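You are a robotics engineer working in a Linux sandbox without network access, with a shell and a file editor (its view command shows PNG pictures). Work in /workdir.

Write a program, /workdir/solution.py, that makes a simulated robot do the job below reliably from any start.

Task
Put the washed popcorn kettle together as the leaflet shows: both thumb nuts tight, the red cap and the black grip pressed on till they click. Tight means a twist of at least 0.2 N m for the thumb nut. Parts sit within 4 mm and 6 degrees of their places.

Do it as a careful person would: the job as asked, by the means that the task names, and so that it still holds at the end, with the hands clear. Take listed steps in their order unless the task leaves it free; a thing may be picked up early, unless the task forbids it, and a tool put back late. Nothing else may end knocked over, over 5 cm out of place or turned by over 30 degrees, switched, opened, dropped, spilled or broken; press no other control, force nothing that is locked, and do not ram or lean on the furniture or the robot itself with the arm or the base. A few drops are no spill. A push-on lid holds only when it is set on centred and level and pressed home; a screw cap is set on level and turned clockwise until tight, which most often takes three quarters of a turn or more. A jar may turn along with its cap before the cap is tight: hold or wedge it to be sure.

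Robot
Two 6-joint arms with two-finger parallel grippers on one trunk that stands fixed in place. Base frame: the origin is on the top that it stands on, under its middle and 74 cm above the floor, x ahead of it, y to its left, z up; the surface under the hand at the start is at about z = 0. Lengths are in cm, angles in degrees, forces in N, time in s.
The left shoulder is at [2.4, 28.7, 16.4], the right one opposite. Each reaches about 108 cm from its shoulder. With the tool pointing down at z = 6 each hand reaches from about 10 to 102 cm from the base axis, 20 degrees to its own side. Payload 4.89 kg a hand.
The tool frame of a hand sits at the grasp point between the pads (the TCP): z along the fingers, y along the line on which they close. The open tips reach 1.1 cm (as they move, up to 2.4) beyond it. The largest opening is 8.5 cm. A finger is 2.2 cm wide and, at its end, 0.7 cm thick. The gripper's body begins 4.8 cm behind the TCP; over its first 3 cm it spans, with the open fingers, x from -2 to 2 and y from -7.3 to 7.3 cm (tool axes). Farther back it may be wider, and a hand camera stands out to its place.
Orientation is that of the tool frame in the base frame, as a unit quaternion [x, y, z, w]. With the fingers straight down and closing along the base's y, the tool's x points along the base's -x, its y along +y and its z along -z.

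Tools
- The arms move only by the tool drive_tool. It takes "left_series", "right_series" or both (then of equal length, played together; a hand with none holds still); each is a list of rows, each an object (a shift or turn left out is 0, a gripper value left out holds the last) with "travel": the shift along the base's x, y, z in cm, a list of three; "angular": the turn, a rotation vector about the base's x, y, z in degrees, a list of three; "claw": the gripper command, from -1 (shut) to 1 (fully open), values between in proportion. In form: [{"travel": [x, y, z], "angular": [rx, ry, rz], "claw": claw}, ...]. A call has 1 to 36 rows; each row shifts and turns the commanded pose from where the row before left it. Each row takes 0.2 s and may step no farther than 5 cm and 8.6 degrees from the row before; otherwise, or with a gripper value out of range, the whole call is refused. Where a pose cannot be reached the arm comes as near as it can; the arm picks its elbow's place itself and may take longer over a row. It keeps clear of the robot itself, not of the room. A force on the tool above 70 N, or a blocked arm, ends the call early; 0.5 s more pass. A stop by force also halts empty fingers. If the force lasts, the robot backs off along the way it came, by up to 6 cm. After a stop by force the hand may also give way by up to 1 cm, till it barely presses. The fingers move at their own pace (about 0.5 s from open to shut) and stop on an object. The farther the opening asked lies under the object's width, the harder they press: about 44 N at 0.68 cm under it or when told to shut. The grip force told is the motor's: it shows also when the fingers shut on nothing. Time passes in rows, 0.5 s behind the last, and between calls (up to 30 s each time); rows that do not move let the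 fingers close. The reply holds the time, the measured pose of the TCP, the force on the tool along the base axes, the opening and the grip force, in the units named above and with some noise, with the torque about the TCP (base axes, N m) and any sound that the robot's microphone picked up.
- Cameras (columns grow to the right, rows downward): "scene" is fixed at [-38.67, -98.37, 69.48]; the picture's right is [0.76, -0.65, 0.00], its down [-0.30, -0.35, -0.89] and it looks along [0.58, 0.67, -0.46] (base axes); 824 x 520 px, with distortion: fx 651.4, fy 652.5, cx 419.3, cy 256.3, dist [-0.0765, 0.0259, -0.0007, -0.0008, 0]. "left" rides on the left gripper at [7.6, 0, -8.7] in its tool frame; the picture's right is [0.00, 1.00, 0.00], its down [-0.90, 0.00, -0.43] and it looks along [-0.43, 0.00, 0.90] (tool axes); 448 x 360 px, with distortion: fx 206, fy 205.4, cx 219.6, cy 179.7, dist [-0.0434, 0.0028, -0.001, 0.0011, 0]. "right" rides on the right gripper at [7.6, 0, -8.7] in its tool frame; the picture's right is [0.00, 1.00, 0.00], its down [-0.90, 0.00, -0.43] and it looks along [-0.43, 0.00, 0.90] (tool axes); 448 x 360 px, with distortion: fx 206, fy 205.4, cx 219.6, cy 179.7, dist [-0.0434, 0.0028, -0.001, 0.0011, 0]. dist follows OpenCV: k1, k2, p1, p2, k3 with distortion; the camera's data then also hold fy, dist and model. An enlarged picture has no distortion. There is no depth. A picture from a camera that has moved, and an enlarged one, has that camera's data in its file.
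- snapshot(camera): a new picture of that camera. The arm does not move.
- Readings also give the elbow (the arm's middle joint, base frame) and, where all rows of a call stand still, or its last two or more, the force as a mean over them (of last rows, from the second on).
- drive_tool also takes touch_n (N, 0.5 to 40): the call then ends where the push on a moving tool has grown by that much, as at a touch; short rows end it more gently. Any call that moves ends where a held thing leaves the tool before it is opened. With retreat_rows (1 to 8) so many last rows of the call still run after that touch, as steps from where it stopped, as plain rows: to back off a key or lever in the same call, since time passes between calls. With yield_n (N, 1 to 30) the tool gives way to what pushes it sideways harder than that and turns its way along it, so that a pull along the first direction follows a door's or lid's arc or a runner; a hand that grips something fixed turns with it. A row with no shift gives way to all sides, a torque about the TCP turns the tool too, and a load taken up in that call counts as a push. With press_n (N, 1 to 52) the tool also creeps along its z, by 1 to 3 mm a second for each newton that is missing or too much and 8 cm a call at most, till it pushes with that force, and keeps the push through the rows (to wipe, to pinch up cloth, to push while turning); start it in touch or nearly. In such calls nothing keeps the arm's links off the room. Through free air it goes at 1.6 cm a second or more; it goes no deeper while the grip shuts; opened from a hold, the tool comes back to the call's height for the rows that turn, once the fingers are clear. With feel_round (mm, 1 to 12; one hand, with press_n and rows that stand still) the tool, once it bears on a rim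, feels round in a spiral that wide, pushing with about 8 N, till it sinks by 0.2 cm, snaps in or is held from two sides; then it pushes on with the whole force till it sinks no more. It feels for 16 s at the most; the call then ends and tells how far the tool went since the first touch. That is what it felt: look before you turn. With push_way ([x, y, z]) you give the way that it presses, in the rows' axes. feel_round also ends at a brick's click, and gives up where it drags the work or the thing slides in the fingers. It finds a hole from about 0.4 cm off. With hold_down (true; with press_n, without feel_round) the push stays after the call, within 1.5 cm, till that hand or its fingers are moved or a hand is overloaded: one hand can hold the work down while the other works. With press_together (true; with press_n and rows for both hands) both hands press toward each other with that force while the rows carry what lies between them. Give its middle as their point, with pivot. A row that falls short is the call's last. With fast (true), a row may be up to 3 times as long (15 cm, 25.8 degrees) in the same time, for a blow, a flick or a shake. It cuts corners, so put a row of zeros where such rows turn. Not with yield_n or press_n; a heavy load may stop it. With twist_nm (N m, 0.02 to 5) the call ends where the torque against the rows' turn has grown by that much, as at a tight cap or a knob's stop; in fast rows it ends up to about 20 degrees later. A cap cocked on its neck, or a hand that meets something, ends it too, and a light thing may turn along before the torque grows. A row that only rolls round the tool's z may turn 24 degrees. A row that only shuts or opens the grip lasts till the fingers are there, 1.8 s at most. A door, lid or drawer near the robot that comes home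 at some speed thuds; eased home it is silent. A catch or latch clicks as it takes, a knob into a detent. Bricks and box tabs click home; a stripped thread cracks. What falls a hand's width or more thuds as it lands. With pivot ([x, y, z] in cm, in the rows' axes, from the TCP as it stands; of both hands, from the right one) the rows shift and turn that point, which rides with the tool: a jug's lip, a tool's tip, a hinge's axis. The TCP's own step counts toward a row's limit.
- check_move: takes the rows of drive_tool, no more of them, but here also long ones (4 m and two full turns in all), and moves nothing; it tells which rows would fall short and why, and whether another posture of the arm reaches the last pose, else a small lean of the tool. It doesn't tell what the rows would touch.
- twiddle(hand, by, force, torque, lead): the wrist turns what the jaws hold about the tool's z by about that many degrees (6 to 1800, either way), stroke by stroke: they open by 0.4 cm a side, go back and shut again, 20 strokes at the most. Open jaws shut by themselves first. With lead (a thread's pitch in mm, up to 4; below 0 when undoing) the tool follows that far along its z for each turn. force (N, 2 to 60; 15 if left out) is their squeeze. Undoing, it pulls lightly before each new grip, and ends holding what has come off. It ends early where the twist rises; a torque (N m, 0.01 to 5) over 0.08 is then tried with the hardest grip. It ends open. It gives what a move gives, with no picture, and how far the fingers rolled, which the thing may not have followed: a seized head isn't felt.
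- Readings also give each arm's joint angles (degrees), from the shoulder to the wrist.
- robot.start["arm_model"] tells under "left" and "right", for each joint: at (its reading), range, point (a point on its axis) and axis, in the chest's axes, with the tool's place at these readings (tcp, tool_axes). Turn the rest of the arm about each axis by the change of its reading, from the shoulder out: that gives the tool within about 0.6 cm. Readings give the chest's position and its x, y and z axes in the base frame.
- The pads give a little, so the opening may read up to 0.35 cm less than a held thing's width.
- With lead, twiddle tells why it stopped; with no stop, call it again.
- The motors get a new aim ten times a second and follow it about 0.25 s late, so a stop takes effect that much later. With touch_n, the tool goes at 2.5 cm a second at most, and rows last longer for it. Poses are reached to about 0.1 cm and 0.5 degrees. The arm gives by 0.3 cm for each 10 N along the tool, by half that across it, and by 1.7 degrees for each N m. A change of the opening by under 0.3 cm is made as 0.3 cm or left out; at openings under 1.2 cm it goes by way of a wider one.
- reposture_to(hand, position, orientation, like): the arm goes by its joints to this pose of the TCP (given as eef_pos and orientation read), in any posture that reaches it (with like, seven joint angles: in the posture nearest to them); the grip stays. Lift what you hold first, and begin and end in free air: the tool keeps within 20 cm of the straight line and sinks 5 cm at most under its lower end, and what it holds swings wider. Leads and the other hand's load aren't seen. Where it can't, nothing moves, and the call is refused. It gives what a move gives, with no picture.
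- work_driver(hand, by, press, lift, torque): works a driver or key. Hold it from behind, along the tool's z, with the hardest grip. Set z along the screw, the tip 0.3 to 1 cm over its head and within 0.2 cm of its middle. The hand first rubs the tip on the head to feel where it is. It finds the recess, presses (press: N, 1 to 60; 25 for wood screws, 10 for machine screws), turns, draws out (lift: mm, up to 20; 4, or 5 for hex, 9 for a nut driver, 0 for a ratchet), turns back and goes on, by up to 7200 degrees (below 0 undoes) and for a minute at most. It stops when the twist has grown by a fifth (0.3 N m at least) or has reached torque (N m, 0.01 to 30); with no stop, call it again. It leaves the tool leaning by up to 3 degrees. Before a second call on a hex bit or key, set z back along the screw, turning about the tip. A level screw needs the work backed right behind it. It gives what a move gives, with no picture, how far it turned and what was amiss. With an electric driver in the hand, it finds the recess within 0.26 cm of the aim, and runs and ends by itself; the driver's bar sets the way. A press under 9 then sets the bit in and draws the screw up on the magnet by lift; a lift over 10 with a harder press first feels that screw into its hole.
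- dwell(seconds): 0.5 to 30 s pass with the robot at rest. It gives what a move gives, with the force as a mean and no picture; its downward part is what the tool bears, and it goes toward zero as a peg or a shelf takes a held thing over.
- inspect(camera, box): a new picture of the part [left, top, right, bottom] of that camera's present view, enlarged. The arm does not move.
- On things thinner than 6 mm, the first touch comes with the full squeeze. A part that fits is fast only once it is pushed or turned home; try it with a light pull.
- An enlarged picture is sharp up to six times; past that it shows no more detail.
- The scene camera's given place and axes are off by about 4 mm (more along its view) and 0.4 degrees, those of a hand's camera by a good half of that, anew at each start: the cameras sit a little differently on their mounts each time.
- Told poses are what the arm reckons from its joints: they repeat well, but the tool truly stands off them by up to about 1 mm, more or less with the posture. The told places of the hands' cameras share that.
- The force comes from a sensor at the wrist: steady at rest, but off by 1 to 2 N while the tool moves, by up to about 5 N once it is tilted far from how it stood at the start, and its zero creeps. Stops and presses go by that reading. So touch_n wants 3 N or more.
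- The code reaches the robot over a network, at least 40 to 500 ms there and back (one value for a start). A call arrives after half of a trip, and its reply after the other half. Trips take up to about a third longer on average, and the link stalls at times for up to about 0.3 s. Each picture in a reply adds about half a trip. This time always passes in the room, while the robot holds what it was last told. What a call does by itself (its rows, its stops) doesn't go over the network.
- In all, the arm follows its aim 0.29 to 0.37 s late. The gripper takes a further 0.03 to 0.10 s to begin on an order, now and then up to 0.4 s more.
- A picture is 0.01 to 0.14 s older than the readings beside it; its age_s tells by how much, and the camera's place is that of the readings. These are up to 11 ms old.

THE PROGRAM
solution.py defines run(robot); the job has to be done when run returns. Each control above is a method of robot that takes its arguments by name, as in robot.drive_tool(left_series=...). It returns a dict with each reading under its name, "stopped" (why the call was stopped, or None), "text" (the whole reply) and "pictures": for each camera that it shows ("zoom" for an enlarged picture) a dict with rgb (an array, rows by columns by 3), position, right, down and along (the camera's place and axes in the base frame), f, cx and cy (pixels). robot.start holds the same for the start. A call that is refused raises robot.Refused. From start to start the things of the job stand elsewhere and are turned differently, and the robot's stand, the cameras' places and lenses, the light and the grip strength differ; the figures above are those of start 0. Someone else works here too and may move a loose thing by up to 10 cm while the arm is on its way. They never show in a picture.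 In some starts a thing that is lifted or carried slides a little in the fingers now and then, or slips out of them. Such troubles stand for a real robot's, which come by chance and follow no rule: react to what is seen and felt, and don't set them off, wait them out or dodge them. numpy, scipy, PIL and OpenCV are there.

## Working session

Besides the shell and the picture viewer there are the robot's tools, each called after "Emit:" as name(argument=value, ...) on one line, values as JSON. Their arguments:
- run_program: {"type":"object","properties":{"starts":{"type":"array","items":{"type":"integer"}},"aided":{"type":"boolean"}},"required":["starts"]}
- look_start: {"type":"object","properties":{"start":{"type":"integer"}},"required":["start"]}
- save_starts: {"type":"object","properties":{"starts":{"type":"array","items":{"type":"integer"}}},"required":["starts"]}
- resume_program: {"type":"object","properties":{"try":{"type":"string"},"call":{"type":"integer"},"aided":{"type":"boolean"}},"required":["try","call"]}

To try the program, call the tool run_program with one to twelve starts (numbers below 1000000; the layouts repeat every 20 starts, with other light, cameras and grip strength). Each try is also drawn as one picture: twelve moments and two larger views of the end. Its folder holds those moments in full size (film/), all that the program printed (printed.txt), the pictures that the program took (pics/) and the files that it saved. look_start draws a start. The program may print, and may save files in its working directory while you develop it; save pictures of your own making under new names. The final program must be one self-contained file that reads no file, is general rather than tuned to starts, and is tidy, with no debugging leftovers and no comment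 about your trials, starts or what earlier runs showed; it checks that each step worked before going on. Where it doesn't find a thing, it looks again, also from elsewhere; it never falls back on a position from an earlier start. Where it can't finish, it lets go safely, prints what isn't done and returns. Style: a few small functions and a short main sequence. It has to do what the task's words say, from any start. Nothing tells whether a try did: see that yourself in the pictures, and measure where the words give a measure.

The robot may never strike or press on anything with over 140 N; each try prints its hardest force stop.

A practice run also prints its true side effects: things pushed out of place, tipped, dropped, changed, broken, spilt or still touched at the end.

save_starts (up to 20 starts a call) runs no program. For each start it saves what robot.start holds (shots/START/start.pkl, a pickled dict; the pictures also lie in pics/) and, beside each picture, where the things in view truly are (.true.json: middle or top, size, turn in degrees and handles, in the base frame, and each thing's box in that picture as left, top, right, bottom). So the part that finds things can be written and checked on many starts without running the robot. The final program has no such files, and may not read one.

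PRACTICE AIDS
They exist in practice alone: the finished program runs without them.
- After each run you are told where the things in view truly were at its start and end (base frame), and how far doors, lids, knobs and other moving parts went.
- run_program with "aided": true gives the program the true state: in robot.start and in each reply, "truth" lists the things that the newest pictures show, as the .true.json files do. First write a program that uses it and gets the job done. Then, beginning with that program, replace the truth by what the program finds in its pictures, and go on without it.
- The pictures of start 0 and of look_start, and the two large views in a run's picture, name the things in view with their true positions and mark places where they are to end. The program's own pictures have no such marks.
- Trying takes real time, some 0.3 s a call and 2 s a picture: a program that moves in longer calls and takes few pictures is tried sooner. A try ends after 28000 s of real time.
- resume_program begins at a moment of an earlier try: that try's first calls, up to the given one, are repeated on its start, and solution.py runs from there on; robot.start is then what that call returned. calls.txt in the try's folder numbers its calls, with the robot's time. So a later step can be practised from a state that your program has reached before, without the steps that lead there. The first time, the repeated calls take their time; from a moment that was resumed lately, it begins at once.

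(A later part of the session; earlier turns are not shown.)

Emit:
run_program(starts=[63,64,65,66,67,68], aided=true)

```text
start 63: the program ran to its end; ended at 1203 s after 779 calls; force stops 0; side effects: none; picture: runs/024_start63/film.png
truly, at the start (base frame, cm): inner pot middle [57.3, 24.3, 4.1], turned 98.0 degrees; stirrer middle [23.9, -18.9, 6.3], turned 85.0 degrees; crossbar middle [43.1, -25.6, 1.7], turned -88.0 degrees; spacer middle [24.4, -42.7, 0.8], turned -16.0 degrees; half lid middle [20.9, 29.9, 1.5], turned -162.0 degrees; spacer middle [8.9, -8.9, 0.8], turned -145.0 degrees; half lid middle [41.2, 30.4, 1.5], turned 95.0 degrees; shaft bush middle [13.9, -28.0, 0.7], turned -172.0 degrees; drive gear middle [19.4, 40.6, 0.8], turned -165.0 degrees; thumb nut middle [35.7, -22.0, 0.8], turned 146.0 degrees; thumb nut middle [28.6, -41.4, 0.8], turned -169.0 degrees; shaft cap middle [33.0, -36.4, 0.9], turned -129.0 degrees; handle grip middle [36.6, 45.7, 1.3], turned -61.0 degrees; kettle leaflet middle [62.5, -26.8, 13.3], turned -95.0 degrees; wooden rest middle [43.1, -25.6, 0.7], turned -88.0 degrees; kettle shell middle [32.2, 3.0, 6.2], turned -90.0 degrees
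truly, at the end (base frame, cm): inner pot middle [35.1, 2.9, 6.3], turned 131.0 degrees; stirrer middle [35.0, 2.8, 8.8], turned -169.0 degrees; crossbar middle [43.1, -25.6, 1.7], turned -88.0 degrees; spacer middle [24.3, -42.8, 0.8], turned -8.0 degrees; half lid middle [20.9, 29.9, 1.5], turned -162.0 degrees; spacer middle [8.9, -8.9, 0.8], turned -145.0 degrees; half lid middle [41.2, 30.4, 1.5], turned 95.0 degrees; shaft bush middle [13.9, -28.0, 0.7], turned -172.0 degrees; drive gear middle [19.4, 40.6, 0.8], turned -165.0 degrees; thumb nut middle [35.7, -22.0, 0.8], turned 146.0 degrees; thumb nut middle [28.6, -41.4, 0.8], turned -169.0 degrees; shaft cap middle [33.0, -36.4, 0.9], turned -129.0 degrees; handle grip middle [36.6, 45.7, 1.3], turned -61.0 degrees
k
705 1066   travel r [ 25. -42.   8.] lean 27 14s
707 1072     sink 1.44 [ 24.82 -42.12   2.81] F [0.6, -0.1, 1.6] calls 2
713 1080    see r stud 0.35 at [25.52  0.33  0.  ] yaw 105.1 d [0.61 0.13] -0.0 
716 1084    see r stud 0.62 at [24.73  0.68  0.  ] yaw 105.1 d [-0.18  0.48] -0.0 
720 1093    see r spacer 0.96 at [ 24.48 -42.71   0.  ] yaw -0.5 d [0.1  0.13] -0.0 true-c [0. 0. 0.] yaw -8.0 tilt 0
728 1103    shut 0.78 w 1.65 [ 0.01 -0.04  0.    0.    0.   -0.  ]
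728 1103    free 0.93 w 1.65 [-0.2   0.11 -0.14  0.74  1.45  0.  ]
729 1104   took right lean 14/14 hold [0.36 0.02 2.95] w 1.65
732 1120   travel r [25.  0. 19.] lean 14 16s
733 1120    free 0.96 w 1.65 [ 0.04  0.01  0.11  0.31  0.52 -0.  ]
733 1120   SLID [ 0.04  0.    0.11  0.31  0.52 -0.  ] w 1.65
736 1122    free 0.93 w 1.65 [ 0.   -0.02 -0.01  0.03 -0.07 -0.  ]
736 1122   firm  w 1.65
739 1127     sink 0.05 [24.99  0.46 14.49] F [0.6, -0.3, 0.8] calls 1
739 1127   thread 3.3 hop [0. 0. 0.]
740 1130     sink -0.04 [25.    0.48 11.2 ] F [1.2, -0.2, 1.3] calls 1
740 1130   lower False part-seat [-0.02 -0.03 -0.64]
744 1133    free 0.90 w 1.65 [-0.02 -0.01  0.02  0.   -0.   -0.  ]
744 1133   firm  w 1.65
750 1142     sink -0.01 [25.01  0.47 14.43] F [1.4, -0.3, 1.1] calls 1
750 1142   thread 3.3 hop [0. 0. 0.]
751 1145     sink -0.03 [25.01  0.49 11.21] F [0.8, 0.0, 1.9] calls 1
751 1145   lower False part-seat [-0.01 -0.02 -0.63]
755 1148    free 0.93 w 1.65 [ 0.   -0.02 -0.01  0.08 -0.11 -0.  ]
755 1148   firm  w 1.65
758 1153     sink -0.01 [24.97  0.48 14.43] F [0.7, 0.3, 0.5] calls 1
758 1153   thread 3.3 hop [0. 0. 0.]
759 1156     sink -0.05 [25.    0.48 11.19] F [1.0, -0.1, 1.3] calls 1
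759 1156   lower False part-seat [-0.02 -0.03 -0.65]
763 1160    free 0.93 w 1.65 [-0.04 -0.02 -0.    0.11  0.01 -0.  ]
763 1160   firm  w 1.65
766 1165     sink -0.07 [24.98  0.49 14.37] F [1.6, -0.8, 1.6] calls 1
766 1165   thread 3.3 hop [0. 0. 0.]
767 1168     sink -0.11 [25.    0.5  11.13] F [1.0, -0.1, 1.2] calls 1
767 1168   lower False part-seat [-0.02 -0.01 -0.71]
spacer: it does not go onto its seat
768 1170   >> put_back
771 1186   travel r [ 25. -43.   8.] lean 14 16s
773 1192     sink 1.50 [ 24.65 -42.98   2.84] F [1.1, -0.6, 1.8] calls 2
775 1195   ! fit_on Trouble the spacer could not be fitted
Stopped: the spacer could not be fitted. Not done: spacer, spacer, crossbar, thumb nut, thumb nut, half lid, half lid, shaft bush, drive gear, black grip, red cap.
779 1203 END real 1598 cpu 46

start 64: the program ran to its end; ended at 1664 s after 756 calls; force stops 0; side effects: none; picture: runs/024_start64/film.png
truly, at the start (base frame, cm): inner pot middle [54.1, 20.8, 4.1], turned 141.0 degrees; stirrer middle [21.6, -35.1, 6.3], turned 9.0 degrees; crossbar middle [48.5, -36.2, 1.7], turned -95.0 degrees; half lid middle [11.3, 22.7, 1.5], turned 65.0 degrees; spacer middle [33.9, -25.4, 0.8], turned 61.0 degrees; half lid middle [35.1, 22.4, 1.5], turned -73.0 degrees; shaft bush middle [30.1, -61.6, 0.7], turned -117.0 degrees; drive gear middle [38.3, 37.1, 0.8], turned 131.0 degrees; thumb nut middle [5.2, -8.8, 0.8], turned 55.0 degrees; thumb nut middle [27.7, -47.4, 0.8], turned 71.0 degrees; shaft cap middle [33.4, -38.9, 0.9], turned 30.0 degrees; handle grip middle [23.7, 17.1, 1.3], turned 20.0 degrees; kettle leaflet middle [63.9, -34.0, 13.3], turned -90.0 degrees; pod stand leaflet middle [88.6, 22.0, 13.3], turned 90.0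 degrees; wooden rest middle [48.5, -36.2, 0.7], turned -95.0 degrees
truly, at the end (base frame, cm): inner pot middle [35.0, -7.1, 6.3], turned 112.0 degrees; stirrer middle [35.0, -7.1, 8.8], turned -90.0 degrees; crossbar middle [35.0, -7.0, 10.8], turned 90.0 degrees; spacer middle [34.9, -17.5, 9.8], turned -39.0 degrees; half lid middle [30.1, -7.1, 11.2], turned -90.0 degrees; spacer middle [35.1, 3.4, 9.8], turned 105.0 degrees; half lid middle [39.9, -7.1, 11.2], turned 90.0 degrees; shaft bush middle [35.0, -7.0, 11.8], turned -175.0 degrees; drive gear middle [35.0, -7.1, 13.3], turned -180.0 degrees; thumb nut middle [34.9, -17.4, 11.8], turned 2.0 degrees; thumb nut middle [35.0, 3.4, 11.8], turned 0.0 degrees; shaft cap middle [35.0, -7.1, 15.0], turned -59.0 degrees; handle grip middle [21.9, -7.0, 10.3], turned 79.0 degrees
680 1515    shut 0.93 w 2.77 [ 0.    0.03 -0.06  0.95 -0.    0.06]
680 1515    free 0.94 w 2.77 [-0.05  0.    0.03 -0.01  1.65  0.  ]
681 1517   took left lean 41/44 hold [ 3.57 -0.11  5.55] w 2.77
684 1524    free 1.00 w 2.71 [ 0.28  0.04  0.05 -0.02 -1.24 -0.  ]
684 1524   SLID [ 0.28  0.04  0.04 -0.02 -1.24 -0.  ] w 2.71
687 1526    free 1.00 w 2.71 [ 0.   -0.02 -0.   -0.   -0.02 -0.  ]
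687 1526   firm  w 2.71
691 1534     sink 0.12 [22.62 -5.94 14.8 ] F [-2.1, 2.7, 2.8] calls 2
691 1534   thread 2.3 hop [0. 0. 0.]
694 1540     sink 0.83 [22.58 -5.91 13.31] F [0.5, 0.7, 2.6] calls 3
694 1540   lower True part-seat [-0.01  0.02  0.23]
697 1543    see l black grip 0.58 at [21.92 -7.09  6.7 ] yaw -0.3 d [-0.05 -0.05] -0.0 true-c [0.1 0.1 0.2] yaw 79.0 tilt 0
703 1556     sink 1.23 [21.96 -7.18 16.35] F [0.4, -0.3, 1.6] calls 2
704 1558   press 12 [21.98, -7.21, 16.35] [-0.7, 1.7, 13.4] [0.17, 0.15, 0.01]
705 1561   press 20 [22.02, -7.19, 16.34] [-1.8, 1.5, 20.4] [0.26, 0.13, 0.01]
706 1564   HEARD snap
706 1564   press 28 [21.95, -7.18, 16.23] [-3.0, 5.9, 27.7] [0.25, 0.2, 0.01]
707 1567   press_home black grip True
707 1567 ===== red cap [ 33.5 -38.9] real 2144
711 1574    see l shaft 0.93 at [35.03 -7.16  2.5 ] yaw 0.3 d [-0.07  0.  ] -0.0 
716 1587   travel r [ 35. -37.  10.] lean 15 10s
717 1587    see r red cap 0.99 at [ 33.43 -38.9    0.  ] yaw -0.5 d [-0.05 -0.04] -0.0 true-c [-0.   0.   0.1] yaw 30.0 tilt 0
723 1598    shut 0.97 w 1.95 [ 0.04 -0.06  0.    0.    0.   -0.  ]
723 1598    free 0.97 w 1.95 [ 0.    0.    0.01  0.18 -0.26 -0.  ]
724 1600   took right lean 14/14 hold [-0.26 -0.    2.95] w 1.95
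727 1606    free 0.99 w 1.95 [ 0.02  0.03 -0.01  0.19 -0.05  0.  ]
727 1606   firm  w 1.95
734 1619     sink 0.08 [35.35 -7.49 17.5 ] F [0.4, 0.8, -0.3] calls 2
734 1619   thread 0.85 hop [0. 0. 0.]
736 1622     sink 0.61 [35.39 -7.51 17.18] F [0.5, 0.0, 0.9] calls 2
736 1622   lower True part-seat [0.01 0.01 0.01]
739 1625    see r red cap 0.98 at [35.04 -7.13 14.25] yaw 0.3 d [0.02 0.04] -0.0 true-c [-0.1  0.   0. ] yaw -59.0 tilt 0
748 1643     sink 0.96 [35.1  -7.11 18.33] F [0.5, -0.1, 0.2] calls 2
749 1646   press 12 [35.14, -7.11, 18.3] [0.2, -0.3, 12.0] [0.02, 0.09, 0.06]
750 1648   press 20 [35.15, -7.08, 18.29] [0.4, -0.8, 19.3] [-0.04, 0.1, 0.06]
751 1651   HEARD snap
751 1651   press 28 [35.15, -7.1, 18.19] [-1.2, -2.3, 27.4] [-0.11, 0.22, 0.06]
752 1654   press_home red cap True
The kettle is put together.
756 1664 END real 2308 cpu 54

start 65: the program ran to its end; ended at 618 s after 357 calls; force stops 0; side effects: none; picture: runs/024_start65/film.png
truly, at the start (base frame, cm): inner pot middle [55.8, 8.1, 4.1], turned -80.0 degrees; stirrer middle [22.0, -41.2, 6.3], turned 166.0 degrees; crossbar middle [40.3, -29.9, 1.7], turned -90.0 degrees; spacer middle [45.7, -46.4, 0.8], turned -165.0 degrees; half lid middle [7.3, 27.2, 1.5], turned -155.0 degrees; spacer middle [20.7, -27.3, 0.8], turned 98.0 degrees; half lid middle [27.3, 20.8, 1.5], turned -79.0 degrees; shaft bush middle [31.9, -56.7, 0.7], turned 76.0 degrees; drive gear middle [40.0, 31.9, 0.8], turned 169.0 degrees; thumb nut middle [20.0, -58.3, 0.8], turned -86.0 degrees; thumb nut middle [28.2, -27.3, 0.8], turned -11.0 degrees; shaft cap middle [42.0, -8.0, 0.9], turned 80.0 degrees; handle grip middle [20.0, 39.1, 1.3], turned -20.0 degrees; kettle leaflet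 middle [59.7, -24.8, 13.3], turned -90.0 degrees; wooden rest middle [40.3, -29.9, 0.7], turned -90.0 degrees; lungo pod carton middle [80.5, -35.0, 5.0], turned 88.0 degrees
truly, at the end (base frame, cm): 
 -0.56  0.14  0.  ]
331  589   took right lean 14/14 hold [-0.33 -0.01  3.02] w 2.52
333  591   STOPPED drive_tool stopped in row 6 (right hand): the held thing left the tool; the commanded pose is now the measured one
333  591   ! travel Trouble the right arm was stopped on its way
thumb nut: the right arm was stopped on its way
333  591   >> put_back
333  591   >> find
342  602    see r thumb nut 0.76 at [ 26.76 -55.28   0.  ] yaw -0.5 d [0.26 0.21] 0.0 true-c [-6.8 -3.   3. ] yaw -87.0 tilt 0
342  602    see r thumb nut 0.64 at [ 27.62 -54.75   1.3 ] yaw 32.9 d [0.37 0.76] 33.4 true-c [-7.  -3.1  2.5] yaw -87.0 tilt 0
342  602    see r thumb nut 0.89 at [ 26.45 -55.45   1.5 ] yaw 179.5 d [-0.05  0.05] -0.0 true-c [-6.4 -2.8  3. ] yaw -87.0 tilt 0
346  608    see r stud 0.90 at [ 30.01 -12.38  -0.01] yaw -0.1 d [-0.01  0.01] -0.0 
346  608   >> open_spot
346  608   ! take Trouble no hand gets to it
thumb nut: no hand gets to it
347  608    see r stud 0.94 at [ 30.   -12.37  -0.01] yaw -0.1 d [-0.02  0.01] -0.0 
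347  608   >> open_spot
347  608   ! take Trouble no hand gets to it
thumb nut: no hand gets to it
348  608    see r stud 0.88 at [ 30.01 -12.38  -0.01] yaw -0.1 d [-0.02 -0.  ] -0.0 
348  608   >> open_spot
348  608   ! take Trouble no hand gets to it
thumb nut: no hand gets to it
349  608    see r stud 0.90 at [ 30.01 -12.38  -0.01] yaw -0.1 d [-0.02  0.  ] -0.0 
349  608   >> open_spot
349  608   ! take Trouble no hand gets to it
thumb nut: no hand gets to it
350  608    see r stud 0.90 at [ 30.01 -12.38  -0.01] yaw -0.1 d [-0.02  0.  ] -0.0 
350  608   >> open_spot
350  608   ! take Trouble no hand gets to it
thumb nut: no hand gets to it
351  608    see r stud 0.85 at [ 30.01 -12.38  -0.01] yaw -0.1 d [-0.02  0.  ] -0.0 
351  608   >> open_spot
351  608   ! take Trouble no hand gets to it
thumb nut: no hand gets to it
352  608    see r stud 0.88 at [ 30.01 -12.38  -0.01] yaw -0.1 d [-0.02  0.01] -0.0 
352  608   >> open_spot
352  608   ! take Trouble no hand gets to it
thumb nut: no hand gets to it
353  608    see r stud 0.88 at [ 30.01 -12.38  -0.01] yaw -0.1 d [-0.02  0.  ] -0.0 
353  608   >> open_spot
353  608   ! take Trouble no hand gets to it
thumb nut: no hand gets to it
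353  608   ! fit_on Trouble the thumb nut could not be fitted
Stopped: the thumb nut could not be fitted. Not done: thumb nut, half lid, half lid, shaft bush, drive gear, black grip, red cap.
355  617   travel r [ 38. -62.  46.] lean 0 9s
357  618 END real 923 cpu 28

start 66: the program ran to its end; ended at 1131 s after 588 calls; force stops 0; side effects: none; picture: runs/024_start66/film.png
truly, at the start (base frame, cm): inner pot middle [61.8, 17.5, 4.1], turned 23.0 degrees; stirrer middle [26.0, -34.1, 6.3], turned 100.0 degrees; crossbar middle [43.9, -36.0, 1.7], turned -82.0 degrees; spacer middle [37.8, -46.7, 0.8], turned -157.0 degrees; half lid middle [3.2, 14.2, 1.5], turned -160.0 degrees; spacer middle [50.5, -50.3, 0.8], turned 14.0 degrees; half lid middle [41.5, 20.1, 1.5], turned -64.0 degrees; shaft bush middle [18.2, -48.7, 0.7], turned -83.0 degrees; drive gear middle [35.2, 35.5, 0.8], turned -50.0 degrees; thumb nut middle [55.1, -7.6, 0.8], turned 10.0 degrees; thumb nut middle [27.3, -49.0, 0.8], turned 21.0 degrees; shaft cap middle [38.3, -52.1, 0.9], turned 164.0 degrees; pod stand leaflet middle [88.6, 22.0, 13.3], turned 90.0 degrees; kettle leaflet middle [64.3, -38.5, 13.3], turned -89.0 degrees; kettle shell middle [32.2, -7.0, 6.2], turned -90.0 degrees; wooden rest middle [43.9, -36.0, 0.7], turned -82.0 degrees
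truly, at the end (base frame, cm): inner pot middle [35.0, -7.0, 6.3], turned -23.0 degrees; stirrer middle [35.0, -7.0, 8.8], turned -1.0 degrees; crossbar middle [35.0, -7.0, 10.8], turned 90.0 degrees; spacer middle [35.1, 3.4, 9.8], turned 97.0 degrees; half lid middle [30.1, -7.0, 11.2], turned -91.0 degrees; spacer middle [35.0, -17.4, 9.8], turned 119.0 degrees; half lid middle [39.9, -7.0, 11.2], turned 90.0 degrees; shaft bush middle [35.0, -7.0, 11.8], turned -144.0 degrees; drive gear middle [35.1, -7.0, 13.3], turned -1.0 degrees; thumb nut middle [34.9, -17.4, 11.8], turned -47.0 degrees; thumb nut middle [35.0, 3.4, 11.8], turned -46.0 degrees; shaft cap middle [35.0, -7.0, 15.0], turned 89.0 degrees; handle grip middle [22.0, -6.9, 10.3], turned 78.0 degrees
8 ===== black grip [26.9 36.3] real 1507
507 1001    see l peg 0.95 at [22.03 -6.84  0.01] yaw -0.3 d [-0.04  0.07] 0.0 
511 1007    see l black grip 0.77 at [26.85 36.36  1.08] yaw 69.0 d [-0.09  0.09] -0.4 true-c [-0.3 -0.1 -0. ] yaw 69.0 tilt 87
519 1018    shut 0.93 w 2.76 [ 0.    0.1  -0.08  1.65  0.    0.1 ]
519 1018    free 0.93 w 2.76 [ 0.04 -0.01  0.01  0.07  0.02  0.  ]
520 1020   took left lean 43/44 hold [ 3.58 -0.14  5.69] w 2.76
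523 1025    free 0.91 w 2.76 [ 0.02  0.01  0.04  0.48  1.45 -0.  ]
523 1025   firm  w 2.76
528 1032     sink 0.01 [22.72 -5.63 14.87] F [-0.9, -1.4, 1.1] calls 1
528 1032   thread 2.3 hop [0. 0. 0.]
530 1036     sink 0.76 [22.7  -5.64 13.42] F [-0.6, -1.9, 2.5] calls 2
530 1036   lower True part-seat [-0.02 -0.06  0.16]
533 1039    see l black grip 0.62 at [21.91 -7.03  6.7 ] yaw -0.3 d [-0.12 -0.19] -0.0 true-c [0.1 0.1 0.2] yaw 78.0 tilt 0
540 1050     sink 1.18 [21.97 -7.04 16.3 ] F [-0.6, 0.1, 1.3] calls 2
541 1052   press 12 [21.89, -7.07, 16.28] [-0.8, 0.7, 10.0] [0.13, 0.0, 0.02]
542 1054   press 20 [21.9, -7.09, 16.27] [-1.9, 1.9, 20.1] [0.2, 0.07, 0.03]
543 1057   HEARD snap
543 1057   press 28 [21.86, -7.1, 16.14] [-4.4, 6.4, 29.9] [0.29, 0.15, 0.04]
544 1060   press_home black grip True
544 1060 ===== red cap [ 38.4 -52.2] real 1613
548 1066    see l shaft 0.95 at [35.11 -6.97  2.5 ] yaw -0.7 d [ 0.09 -0.  ] 0.1 
554 1075    see r red cap 0.99 at [ 38.39 -52.16   0.  ] yaw -0.5 d [-0.04  0.02] -0.0 true-c [-0.1  0.1  0.1] yaw 164.0 tilt 0
562 1086    shut 0.91 w 1.99 [ 0.05 -0.06  0.    0.    0.   -0.  ]
562 1086    free 0.92 w 1.99 [ 0.01  0.    0.01  0.12 -0.45  0.  ]
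563 1087   took right lean 14/15 hold [-0.35 -0.01  2.98] w 1.99
566 1093    free 0.97 w 1.99 [-0.02  0.02 -0.01 -0.14 -0.03 -0.  ]
566 1093   firm  w 1.99
570 1099     sink 0.01 [35.4  -7.28 17.48] F [0.8, -0.1, 1.5] calls 1
570 1099   thread 0.85 hop [0. 0. 0.]
572 1102     sink 0.59 [35.43 -7.29 17.21] F [0.2, -1.2, 2.8] calls 2
572 1102   lower True part-seat [ 0.   -0.02 -0.01]
575 1104    see r red cap 0.99 at [35.11 -6.96 14.25] yaw -0.7 d [-0.    0.01] -0.0 true-c [-0. -0.  0.] yaw 89.0 tilt 0
581 1115     sink 1.00 [35.11 -6.88 18.37] F [0.8, -1.1, 2.3] calls 2
582 1118   press 12 [35.14, -6.91, 18.35] [0.2, -1.0, 11.1] [0.13, 0.11, -0.04]
583 1120   HEARD snap
583 1120   press 20 [35.13, -6.92, 18.25] [-3.0, -3.0, 19.2] [0.02, 0.17, -0.02]
584 1123   press_home red cap True
The kettle is put together.
588 1131 END real 1725 cpu 39

start 67: the program ran to its end; ended at 1315 s after 806 calls; force stops 0; side effects: none; picture: runs/024_start67/film.png
truly, at the start (base frame, cm): inner pot middle [59.1, 24.4, 4.1], turned -125.0 degrees; stirrer middle [22.6, -18.4, 6.3], turned -87.0 degrees; crossbar middle [45.4, -28.2, 1.7], turned -87.0 degrees; spacer middle [35.4, -37.7, 0.8], turned -130.0 degrees; half lid middle [14.1, 27.7, 1.5], turned 90.0 degrees; spacer middle [12.1, -29.6, 0.8], turned -26.0 degrees; half lid middle [29.1, 20.6, 1.5], turned -4.0 degrees; shaft bush middle [49.7, -0.5, 0.7], turned -166.0 degrees; drive gear middle [31.7, 34.0, 0.8], turned 36.0 degrees; thumb nut middle [37.6, -20.0, 0.8], turned 40.0 degrees; thumb nut middle [26.7, -43.0, 0.8], turned 102.0 degrees; shaft cap middle [32.8, -25.9, 0.9], turned -69.0 degrees; handle grip middle [37.6, 45.3, 1.3], turned 72.0 degrees; kettle leaflet middle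 [63.2, -16.6, 13.3], turned -89.0 degrees; wooden rest middle [45.4, -28.2, 0.7], turned -87.0 degrees; decaf pod carton middle [85.5, -19.0, 5.0], turned 95.0 degrees
truly, at the end (base frame, cm): inner pot middle [35.1, 3.1, 6.3], turned -99.0 degrees; stirrer middle [35.1, 3.1, 8.8], turned 11.0 degrees; crossbar middle [45.4, -28.2, 1.7], turned -87.0 degrees; spacer middle [35.5, -37.6, 0.8], turned -138.0 degrees; half lid middle [14.1, 27.7, 1.5], turned 90.0 degrees; spacer middle [12.1, -29.6, 0.8], turned -26.0 degrees; half lid middle [29.1, 20.6, 1.5], turned -4.0 degrees; shaft bush middle [49.7, -0.5, 0.7], turned -166.0 degrees; drive gear middle [31.7, 34.0, 0.8], turned 36.0 degrees; thumb nut middle [37.6, -20.0, 0.8], turned 40.0 degrees; thumb nut middle [26.7, -43.0, 0.8], turned 102.0 degrees; shaft cap middle [32.8, -25.9, 0.9], turned -69.0 degrees; handle grip middle [37.6, 45.3, 1.3], turned 72.0 degrees
 1.0] calls 2
734 1193    see r stud 0.40 at [25.61  0.51  0.  ] yaw 107.0 d [0.55 0.46] -0.0 
737 1198    see r stud 0.62 at [24.77  0.87  0.  ] yaw 107.0 d [-0.29  0.83] -0.0 
741 1204    see r spacer 1.00 at [ 35.54 -37.62   0.  ] yaw -0.5 d [0.04 0.02] 0.0 true-c [-0.  0.  0.] yaw -135.0 tilt 0
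749 1216    shut 0.99 w 1.72 [ 0.01 -0.    0.    0.    0.   -0.  ]
749 1216    free 0.97 w 1.72 [-0.01  0.02  0.02  0.9   0.46  0.  ]
750 1218   took right lean 14/14 hold [-0.27  0.    2.9 ] w 1.72
753 1223    free 0.97 w 1.72 [-0.02 -0.04 -0.01 -0.04 -0.   -0.  ]
753 1223   firm  w 1.72
756 1229     sink -0.00 [25.14  1.2  14.47] F [1.1, -1.3, -0.4] calls 1
756 1229   thread 3.3 hop [0. 0. 0.]
757 1232     sink -0.01 [25.14  1.23 11.26] F [0.9, -1.1, 0.5] calls 1
757 1232   lower False part-seat [ 0.04  0.01 -0.61]
761 1236    free 0.97 w 1.72 [-0.03 -0.03 -0.02  0.05  0.02 -0.  ]
761 1236   firm  w 1.72
764 1242     sink -0.00 [25.13  1.23 14.47] F [0.7, -1.0, 0.2] calls 1
764 1242   thread 3.3 hop [0. 0. 0.]
765 1245     sink -0.07 [25.13  1.24 11.2 ] F [0.7, -1.2, -0.2] calls 1
765 1245   lower False part-seat [ 0.03  0.02 -0.67]
769 1249    free 0.97 w 1.72 [-0.02 -0.04 -0.    0.04  0.01 -0.  ]
769 1249   firm  w 1.72
775 1258     sink -0.00 [25.13  1.24 14.47] F [1.0, -0.6, 0.2] calls 1
775 1258   thread 3.3 hop [0. 0. 0.]
776 1262     sink -0.02 [25.15  1.26 11.25] F [0.9, -1.2, 0.0] calls 1
776 1262   lower False part-seat [ 0.05  0.04 -0.62]
780 1266    free 0.96 w 1.72 [-0.03 -0.03 -0.   -0.01  0.12 -0.  ]
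780 1266   firm  w 1.72
786 1275     sink 0.08 [25.09  1.27 14.55] F [1.1, -1.0, -0.6] calls 1
786 1275   thread 3.3 hop [0. 0. 0.]
787 1279     sink -0.02 [25.08  1.26 11.25] F [0.9, -1.8, 0.9] calls 1
787 1279   lower False part-seat [-0.02  0.04 -0.62]
791 1282    free 0.96 w 1.72 [-0.01 -0.03 -0.02  0.02 -0.02 -0.  ]
791 1282   firm  w 1.72
794 1288     sink 0.04 [25.07  1.25 14.51] F [0.6, -1.5, 0.6] calls 1
794 1288   thread 3.3 hop [0. 0. 0.]
795 1292     sink 0.01 [25.08  1.29 11.28] F [1.0, -1.5, 0.1] calls 1
795 1292   lower False part-seat [-0.02  0.07 -0.59]
spacer: it does not go onto its seat
796 1294   >> put_back
800 1306     sink 1.50 [ 35.39 -37.15   2.87] F [1.2, -0.9, 0.3] calls 2
802 1309   ! fit_on Trouble the spacer could not be fitted
Stopped: the spacer could not be fitted. Not done: spacer, spacer, crossbar, thumb nut, thumb nut, half lid, half lid, shaft bush, drive gear, black grip, red cap.
806 1315 END real 1605 cpu 44

start 68: the program ran to its end; ended at 995 s after 598 calls; force stops 0; side effects: none; picture: runs/024_start68/film.png
truly, at the start (base frame, cm): inner pot middle [48.5, 30.1, 4.1], turned 115.0 degrees; stirrer middle [21.4, -31.9, 6.3], turned 179.0 degrees; crossbar middle [40.9, -22.3, 1.7], turned -72.0 degrees; spacer middle [9.7, -8.9, 0.8], turned -36.0 degrees; half lid middle [6.5, 16.9, 1.5], turned 9.0 degrees; spacer middle [47.9, -47.4, 0.8], turned -11.0 degrees; half lid middle [28.4, 25.8, 1.5], turned -88.0 degrees; shaft bush middle [45.0, -37.2, 0.7], turned -151.0 degrees; drive gear middle [22.7, 48.0, 0.8], turned 117.0 degrees; thumb nut middle [25.7, -42.9, 0.8], turned -88.0 degrees; thumb nut middle [28.9, -14.2, 0.8], turned -129.0 degrees; shaft cap middle [49.6, -27.9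, 0.9], turned 57.0 degrees; handle grip middle [47.6, 47.9, 1.3], turned -175.0 degrees; kettle shell middle [32.2, 3.0, 6.2], turned -90.0 degrees; kettle leaflet middle [63.8, -27.1, 13.3], turned -88.0 degrees; wooden rest middle [40.9, -22.3, 0.7], turned -72.0 degrees
truly, at the end (base frame, cm): inner pot middle [35.1, 2.9, 6.3], turned 112.0 degrees; stirrer middle [35.2, 2.9, 8.8], turned 101.0 degrees; crossbar middle [40.9, -22.3, 1.7], turned -72.0 degrees; spacer middle [9.7, -8.9, 0.8], turned -36.0 degrees; half lid middle [6.5, 16.9, 1.5], turned 9.0 degrees; spacer middle [48.0, -47.5, 0.8], turned -8.0 degrees; half lid middle [28.4, 25.8, 1.5], turned -88.0 degrees; shaft bush middle [45.0, -37.2, 0.7], turned -151.0 degrees; drive gear middle [22.7, 48.0, 0.8], turned 117.0 degrees; thumb nut middle [25.7, -42.9, 0.8], turned -88.0 degrees; thumb nut middle [28.9, -14.2, 0.8], turned -129.0 degrees; shaft cap middle [49.6, -27.9, 0.9], turned 57.0 degrees; handle grip middle [47.6, 47.9, 1.3], turned -175.0 degrees
] calls 2
525  866    see r stud 0.46 at [25.48  0.67 -0.  ] yaw 101.4 d [ 0.74 -0.24] -0.0 
528  871    see r stud 0.58 at [24.69  1.   -0.  ] yaw 101.4 d [-0.05  0.08] -0.0 
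532  879    see r spacer 0.89 at [ 47.93 -47.25   0.  ] yaw -0.5 d [-0.01  0.06] 0.0 true-c [ 0.1 -0.1  0. ] yaw -8.0 tilt 0
538  888    shut 0.83 w 1.64 [-0.    0.02  0.    0.    0.    0.  ]
538  888    free 0.94 w 1.64 [-0.08 -0.13 -0.14 -1.26  0.79  0.  ]
539  890   took right lean 0/0 hold [0.03 0.   2.67] w 1.64
542  897    free 0.97 w 1.64 [-0.03  0.   -0.01 -0.11 -0.08  0.  ]
542  897   firm  w 1.64
545  903     sink 0.01 [24.75  0.97 14.28] F [0.1, 0.4, 0.2] calls 1
545  903   thread 3.3 hop [0. 0. 0.]
546  907     sink -0.03 [24.76  0.97 11.04] F [-0.2, -0.2, -0.9] calls 1
546  907   lower False part-seat [ 0.03 -0.02 -0.63]
550  910    free 0.97 w 1.64 [-0.02  0.   -0.01 -0.13 -0.08  0.  ]
550  910   firm  w 1.64
553  916     sink -0.03 [24.74  0.99 14.24] F [-0.9, 0.7, 0.0] calls 1
553  916   thread 3.3 hop [0. 0. 0.]
554  920     sink -0.04 [24.75  0.95 11.03] F [-0.4, -0.2, 0.0] calls 1
554  920   lower False part-seat [ 0.02 -0.04 -0.64]
558  923    free 0.98 w 1.64 [-0.01 -0.   -0.04 -0.22 -0.22  0.  ]
558  923   firm  w 1.64
564  933     sink -0.05 [24.75  0.98 14.22] F [-0.6, 0.1, 0.0] calls 1
564  933   thread 3.3 hop [0. 0. 0.]
565  937     sink -0.10 [24.75  0.99 10.97] F [-1.1, -0.1, 0.1] calls 1
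565  937   lower False part-seat [ 0.02  0.   -0.7 ]
569  940    free 0.99 w 1.64 [-0.02  0.   -0.04 -0.2  -0.19  0.  ]
569  940   firm  w 1.64
575  950     sink -0.03 [24.66  1.01 14.24] F [-1.3, 0.3, -1.2] calls 1
575  950   thread 3.3 hop [0. 0. 0.]
576  953     sink -0.09 [24.68  1.01 10.98] F [-0.1, -0.2, 0.1] calls 1
576  953   lower False part-seat [-0.05  0.02 -0.69]
580  957    free 0.99 w 1.64 [ 0.02 -0.03 -0.04 -0.21 -0.25  0.  ]
580  957   firm  w 1.64
586  967     sink 0.03 [24.78  1.01 14.3 ] F [-1.1, 0.4, -0.2] calls 1
586  967   thread 3.3 hop [0. 0. 0.]
587  970     sink -0.04 [24.73  0.95 11.03] F [-1.2, 0.3, 0.2] calls 1
587  970   lower False part-seat [-0.   -0.03 -0.64]
spacer: it does not go onto its seat
588  972   >> put_back
592  986     sink 1.50 [ 47.94 -47.39   2.67] F [-0.8, 0.2, 0.0] calls 2
594  989   ! fit_on Trouble the spacer could not be fitted
Stopped: the spacer could not be fitted. Not done: spacer, spacer, crossbar, thumb nut, thumb nut, half lid, half lid, shaft bush, drive gear, black grip, red cap.
598  995 END real 1242 cpu 36
```

```bash
cd /workdir; head -75 runs/024_start63/printed.txt; echo; grep -n "shell" runs/024_start6[4-8]/printed.txt
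```

```text
  7   10 edge 63.0
  7   10   >> find
 12   15    see r shell 0.75 at [35.37  2.96  0.  ] yaw 104.8 d [ 0.61 -0.84] 9.7 
 13   15    see r leaflet 0.82 at [ 62.78 -26.8    0.  ] yaw -5.5 d [0.21 0.5 ] -0.5 true-c [ 3.2 -0.3  0.1] yaw -95.0 tilt 0
 39   38   calib 0.76 [ 35.02   2.89   0.     0.     0.   104.89]
 39   38   mount left [-0.07 -0.05  0.02 -0.14  0.24  0.16] 0.9966
 43   54   travel r [35.  3. 17.] lean 0 16s
 65   72   calib 0.78 [ 34.95   2.91   0.     0.     0.   105.12]
 65   72   mount right [-0.15 -0.18 -0.    0.27  0.03  0.07] 1.0027
 65   72   >> find
 71   83    see r crossbar 1.00 at [ 43.15 -25.77   1.4 ] yaw 1.6 d [0.14 0.27] -0.0 true-c [-0.   0.2  0.1] yaw -88.0 tilt 0
 72   83    see r stirrer 0.96 at [ 23.9  -19.07   0.  ] yaw -4.9 d [-0.02  0.09] -0.0 true-c [0.  0.2 0.1] yaw 85.0 tilt 0
 73   83    see r black grip 0.23 at [ 80.5  -57.86   1.08] yaw 1.4 d [1.26 0.75] -0.8 
 73   83    see r black grip 0.21 at [ 73.29 -57.83   1.08] yaw 177.6 d [1.03 1.06] -4.6 
 74   83    see r black grip 0.34 at [ 67.34 -57.81   1.08] yaw 2.2 d [-0.65  0.3 ] 0.0 
 74   83    see r black grip 0.47 at [ 60.51 -57.79   1.08] yaw 177.5 d [-0.5   0.59] -4.7 
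 75   83    see r drive gear 0.08 at [ 75.88 -58.72   0.  ] yaw -2.9 d [0.13 0.53] 14.6 
 76   83    see r thumb nut 0.98 at [ 28.63 -41.48   0.  ] yaw -0.5 d [0.14 0.02] 0.0 true-c [-0.   0.1  0.1] yaw -169.0 tilt 0
 76   83    see r thumb nut 0.50 at [ 29.6  -41.49   1.3 ] yaw -0.8 d [0.35 0.01] -0.3 
 76   83    see r thumb nut 0.98 at [ 28.34 -41.47   1.5 ] yaw 179.5 d [-0.16  0.02] 0.0 true-c [0.3 0.1 0. ] yaw -169.0 tilt 0
 77   83    see r thumb nut 0.95 at [ 35.73 -22.17   0.  ] yaw -0.5 d [0.23 0.07] 0.0 true-c [-0.   0.2  0.1] yaw 146.0 tilt 0
 77   83    see r thumb nut 0.42 at [ 36.3  -22.87   1.3 ] yaw -46.1 d [ 0.05 -0.62] -45.6 
 77   83    see r thumb nut 0.94 at [ 35.53 -21.94   1.5 ] yaw 179.5 d [0.03 0.3 ] 0.0 true-c [ 0.2 -0.1  0. ] yaw 146.0 tilt 0
 78   83    see r red cap 0.88 at [ 32.97 -36.53   0.  ] yaw -0.5 d [ 0.23 -0.04] 0.0 true-c [0.  0.1 0.1] yaw -129.0 tilt 0
 78   83    see r red cap 0.49 at [ 32.97 -37.38   1.  ] yaw -84.5 d [-0.63 -0.88] -84.0 
 78   83    see r red cap 0.66 at [ 33.05 -36.55   1.7 ] yaw 179.5 d [ 0.29 -0.06] 0.0 true-c [-0.   0.2  0. ] yaw -129.0 tilt 0
 79   83    see r shaft bush 0.99 at [ 13.99 -28.14   0.  ] yaw -0.5 d [0.24 0.11] 0.0 true-c [-0.1  0.1  0. ] yaw -172.0 tilt 0
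 79   83    see r shaft bush 0.62 at [ 13.64 -28.01   0.9 ] yaw -15.3 d [-0.81  0.25] -14.8 true-c [ 0.9 -0.2 -0.2] yaw -172.0 tilt 0
 80   83    see r spacer 0.98 at [ 24.37 -42.83   0.  ] yaw -0.5 d [0.12 0.17] 0.0 true-c [0.  0.1 0. ] yaw -16.0 tilt 0
 80   83    see r spacer 0.54 at [ 24.06 -43.51   0.9 ] yaw -101.9 d [-0.99 -0.5 ] -101.4 true-c [ 0.2  0.  -0.1] yaw -16.0 tilt 0
 81   83    see r spacer 0.94 at [ 9.07 -9.07  0.  ] yaw -0.5 d [ 0.07 -0.07] 0.0 true-c [-0.2  0.2  0. ] yaw -145.0 tilt 0
 81   83    see r spacer 0.75 at [ 7.23 -7.68  0.9 ] yaw 143.0 d [-2.57  1.33] 143.5 true-c [ 1.  -0.7 -0.1] yaw -145.0 tilt 0
 86   92    see r half lid 0.91 at [22.48 24.96  0.  ] yaw 107.5 d [0.17 0.08] 1.0 true-c [-1.   1.2 -0.3] yaw -162.0 tilt 0
 87   92    see r half lid 0.89 at [36.38 29.66  0.  ] yaw 4.9 d [0.03 0.3 ] 1.6 true-c [ 0.2  0.6 -0.3] yaw 95.0 tilt 0
 88   92    see r black grip 0.40 at [34.66 22.46  1.08] yaw 90.4 d [0.32 0.47] 1.9 
 88   92    see r black grip 0.30 at [33.33 15.11  1.08] yaw -100.5 d [-0.84  0.1 ] -9.0 
 89   92    see r black grip 0.22 at [4.41 1.89 1.08] yaw 90.7 d [ 0.08 -0.86] 2.2 
 89   92    see r black grip 0.22 at [ 3.88 -4.64  1.08] yaw -96.3 d [-0.28 -0.4 ] -4.7 
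 90   92    see r drive gear 0.25 at [34.84 20.07 -0.  ] yaw 6.6 d [0.84 1.07] 24.0 
 91   92    see r drive gear 0.03 at [-1.72 35.3   0.  ] yaw -46.4 d [-0.47 -1.2 ] -28.9 
 96  106   travel l [56. 14. 36.] lean 24 10s
 98  106    see l inner pot 0.98 at [57.2  24.26  0.  ] yaw -0.5 d [0.16 0.42] -0.0 true-c [0.1 0.  0. ] yaw 98.0 tilt 0
 99  106    see l black grip 0.81 at [38.24 42.77  1.08] yaw -61.3 d [ 0.26 -0.07] 3.6 true-c [ 0.  -0.1 -0. ] yaw -61.0 tilt 87
 99  106    see l black grip 0.34 at [35.4  48.72  1.08] yaw 113.7 d [ 0.39 -0.45] -1.4 
100  106    see l drive gear 0.89 at [19.33 40.74  0.  ] yaw 14.4 d [ 0.08 -0.01] 31.9 true-c [ 0.1 -0.1  0. ] yaw -165.0 tilt 0
100  106 ===== inner pot [57.2 24.3] real 140
104  112    see l shell 0.77 at [34.96  2.89  0.  ] yaw 101.4 d [ 0.   -0.02] -3.7 true-c [-2.8  2.8  0. ] yaw -90.0 tilt 0
108  117    see l inner pot 1.00 at [57.13 24.36  0.  ] yaw -0.5 d [-0.07  0.09] 0.0 true-c [ 0.2 -0.1  0. ] yaw 98.0 tilt 0
114  125    shut 0.97 w 0.27 [-0.   -0.02  0.    0.    0.    0.01]
114  125    free 0.97 w 0.27 [-0.02  0.01 -0.02  0.11  0.18  0.  ]
115  127   took left lean 0/0 hold [ 0.03 -7.86  8.43] w 0.27
117  129   STOPPED drive_tool stopped in row 5 (left hand): the held thing left the tool; the commanded pose is now the measured one
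117  129   ! travel Trouble the left arm was stopped on its way
inner pot: the left arm was stopped on its way
117  129   >> put_back
117  129   >> find
122  134    see l inner pot 0.98 at [58.21 24.01  0.  ] yaw -0.5 d [0.21 0.49] -0.0 true-c [ 0.1 -0.   0. ] yaw 103.0 tilt 0
126  139    see l shell 0.78 at [34.95  2.88  0.  ] yaw 101.8 d [-0.   -0.03] -3.4 true-c [-2.8  2.8  0. ] yaw -90.0 tilt 0
130  144    see l inner pot 0.99 at [58.15 24.04  0.  ] yaw -0.5 d [-0.06  0.03] 0.0 true-c [ 0.2 -0.   0. ] yaw 103.0 tilt 0
135  151    shut 0.97 w 0.35 [ 0.01 -0.    0.    0.    0.    0.01]
135  151    free 0.97 w 0.35 [-0.03  0.   -0.05  0.12  0.18  0.  ]
136  153   took left lean 0/0 hold [ 0.   -7.86  8.48] w 0.35
139  158    free 0.97 w 0.35 [-0.01  0.14 -0.09  0.41 -0.37  0.  ]
139  158   SLID [-0.01  0.14 -0.09  0.41 -0.37 -0.  ] w 0.35
142  159    free 0.97 w 0.35 [ 0.08  0.02  0.05 -0.01 -0.09  0.  ]
142  159   SLID [ 0.08  0.02  0.05 -0.01 -0.09  0.  ] w 0.35
145  161    free 0.97 w 0.35 [ 0.01 -0.06 -0.01  0.    0.02  0.  ]
145  161   firm  w 0.35
149  167     sink 0.03 [39.37  9.42 16.76] F [-0.9, 0.4, -3.7] calls 1
149  167   thread 6.8 hop [0. 0. 0.]
153  172     sink 0.01 [39.27  9.48 14.74] F [-0.1, 0.1, -3.9] calls 1
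153  172   thread 4.8 hop [0. 0. 0.]
155  177     sink 0.66 [39.31  9.41 10.69] F [0.2, -0.2, -2.0] calls 2
155  177   lower True part-seat [0.01 0.01 0.07]
158  180    see l inner pot 0.98 at [35.    2.84  2.2 ] yaw 101.8 d [ 0.05 -0.04] 0.0 true-c [0.1 0.1 0. ] yaw 131.0 tilt 0

runs/024_start64/printed.txt:3: 12   16    see r shell 0.90 at [35.16 -6.84 -0.  ] yaw -0.2 d [-0.12  0.34] -3.6 
runs/024_start64/printed.txt:46: 99  147    see l shell 1.00 at [35.04 -7.12  0.01] yaw -0.3 d [ 0.   -0.05] -0.1 true-c [-0.1  0.1  0. ] yaw -90.0 tilt 0
runs/024_start65/printed.txt:3: 12   15    see r shell 0.93 at [30.29 -2.37 -0.  ] yaw 0.0 d [ 0.45 -0.12] -3.3 
runs/024_start65/printed.txt:45:101  112    see l shell 1.00 at [30.08 -2.02 -0.01] yaw -0.1 d [ 0.04 -0.03] -0.1 true-c [-0.1  0.   0. ] yaw -90.0 tilt 0
runs/024_start66/printed.txt:3: 12   16    see r shell 0.91 at [35.32 -7.28  0.  ] yaw -0.2 d [ 0.04 -0.1 ] -3.6 
runs/024_start66/printed.txt:43:100  108    see l shell 0.99 at [35.08 -6.97  0.01] yaw -0.3 d [0.01 0.  ] -0.1 true-c [-0.1 -0.   0. ] yaw -90.0 tilt 0
runs/024_start67/printed.txt:3: 12   16    see r shell 0.77 at [35.    2.93  0.  ] yaw 106.9 d [ 0.74 -0.37] 11.9 
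runs/024_start67/printed.txt:50:103  129    see l shell 0.77 at [35.02  3.05  0.  ] yaw 101.1 d [ 0.02 -0.04] -6.0 true-c [-2.8  2.7  0. ] yaw -90.0 tilt 0
runs/024_start68/printed.txt:3: 12   18    see r shell 0.74 at [34.94  2.99  0.  ] yaw 101.1 d [ 0.68 -0.8 ] 6.1 
runs/024_start68/printed.txt:53:106  138    see l shell 0.79 at [34.99  2.95 -0.  ] yaw 101.9 d [ 0.06 -0.03] 0.5 true-c [-2.8  2.8  0. ] yaw -90.0 tilt 0
```

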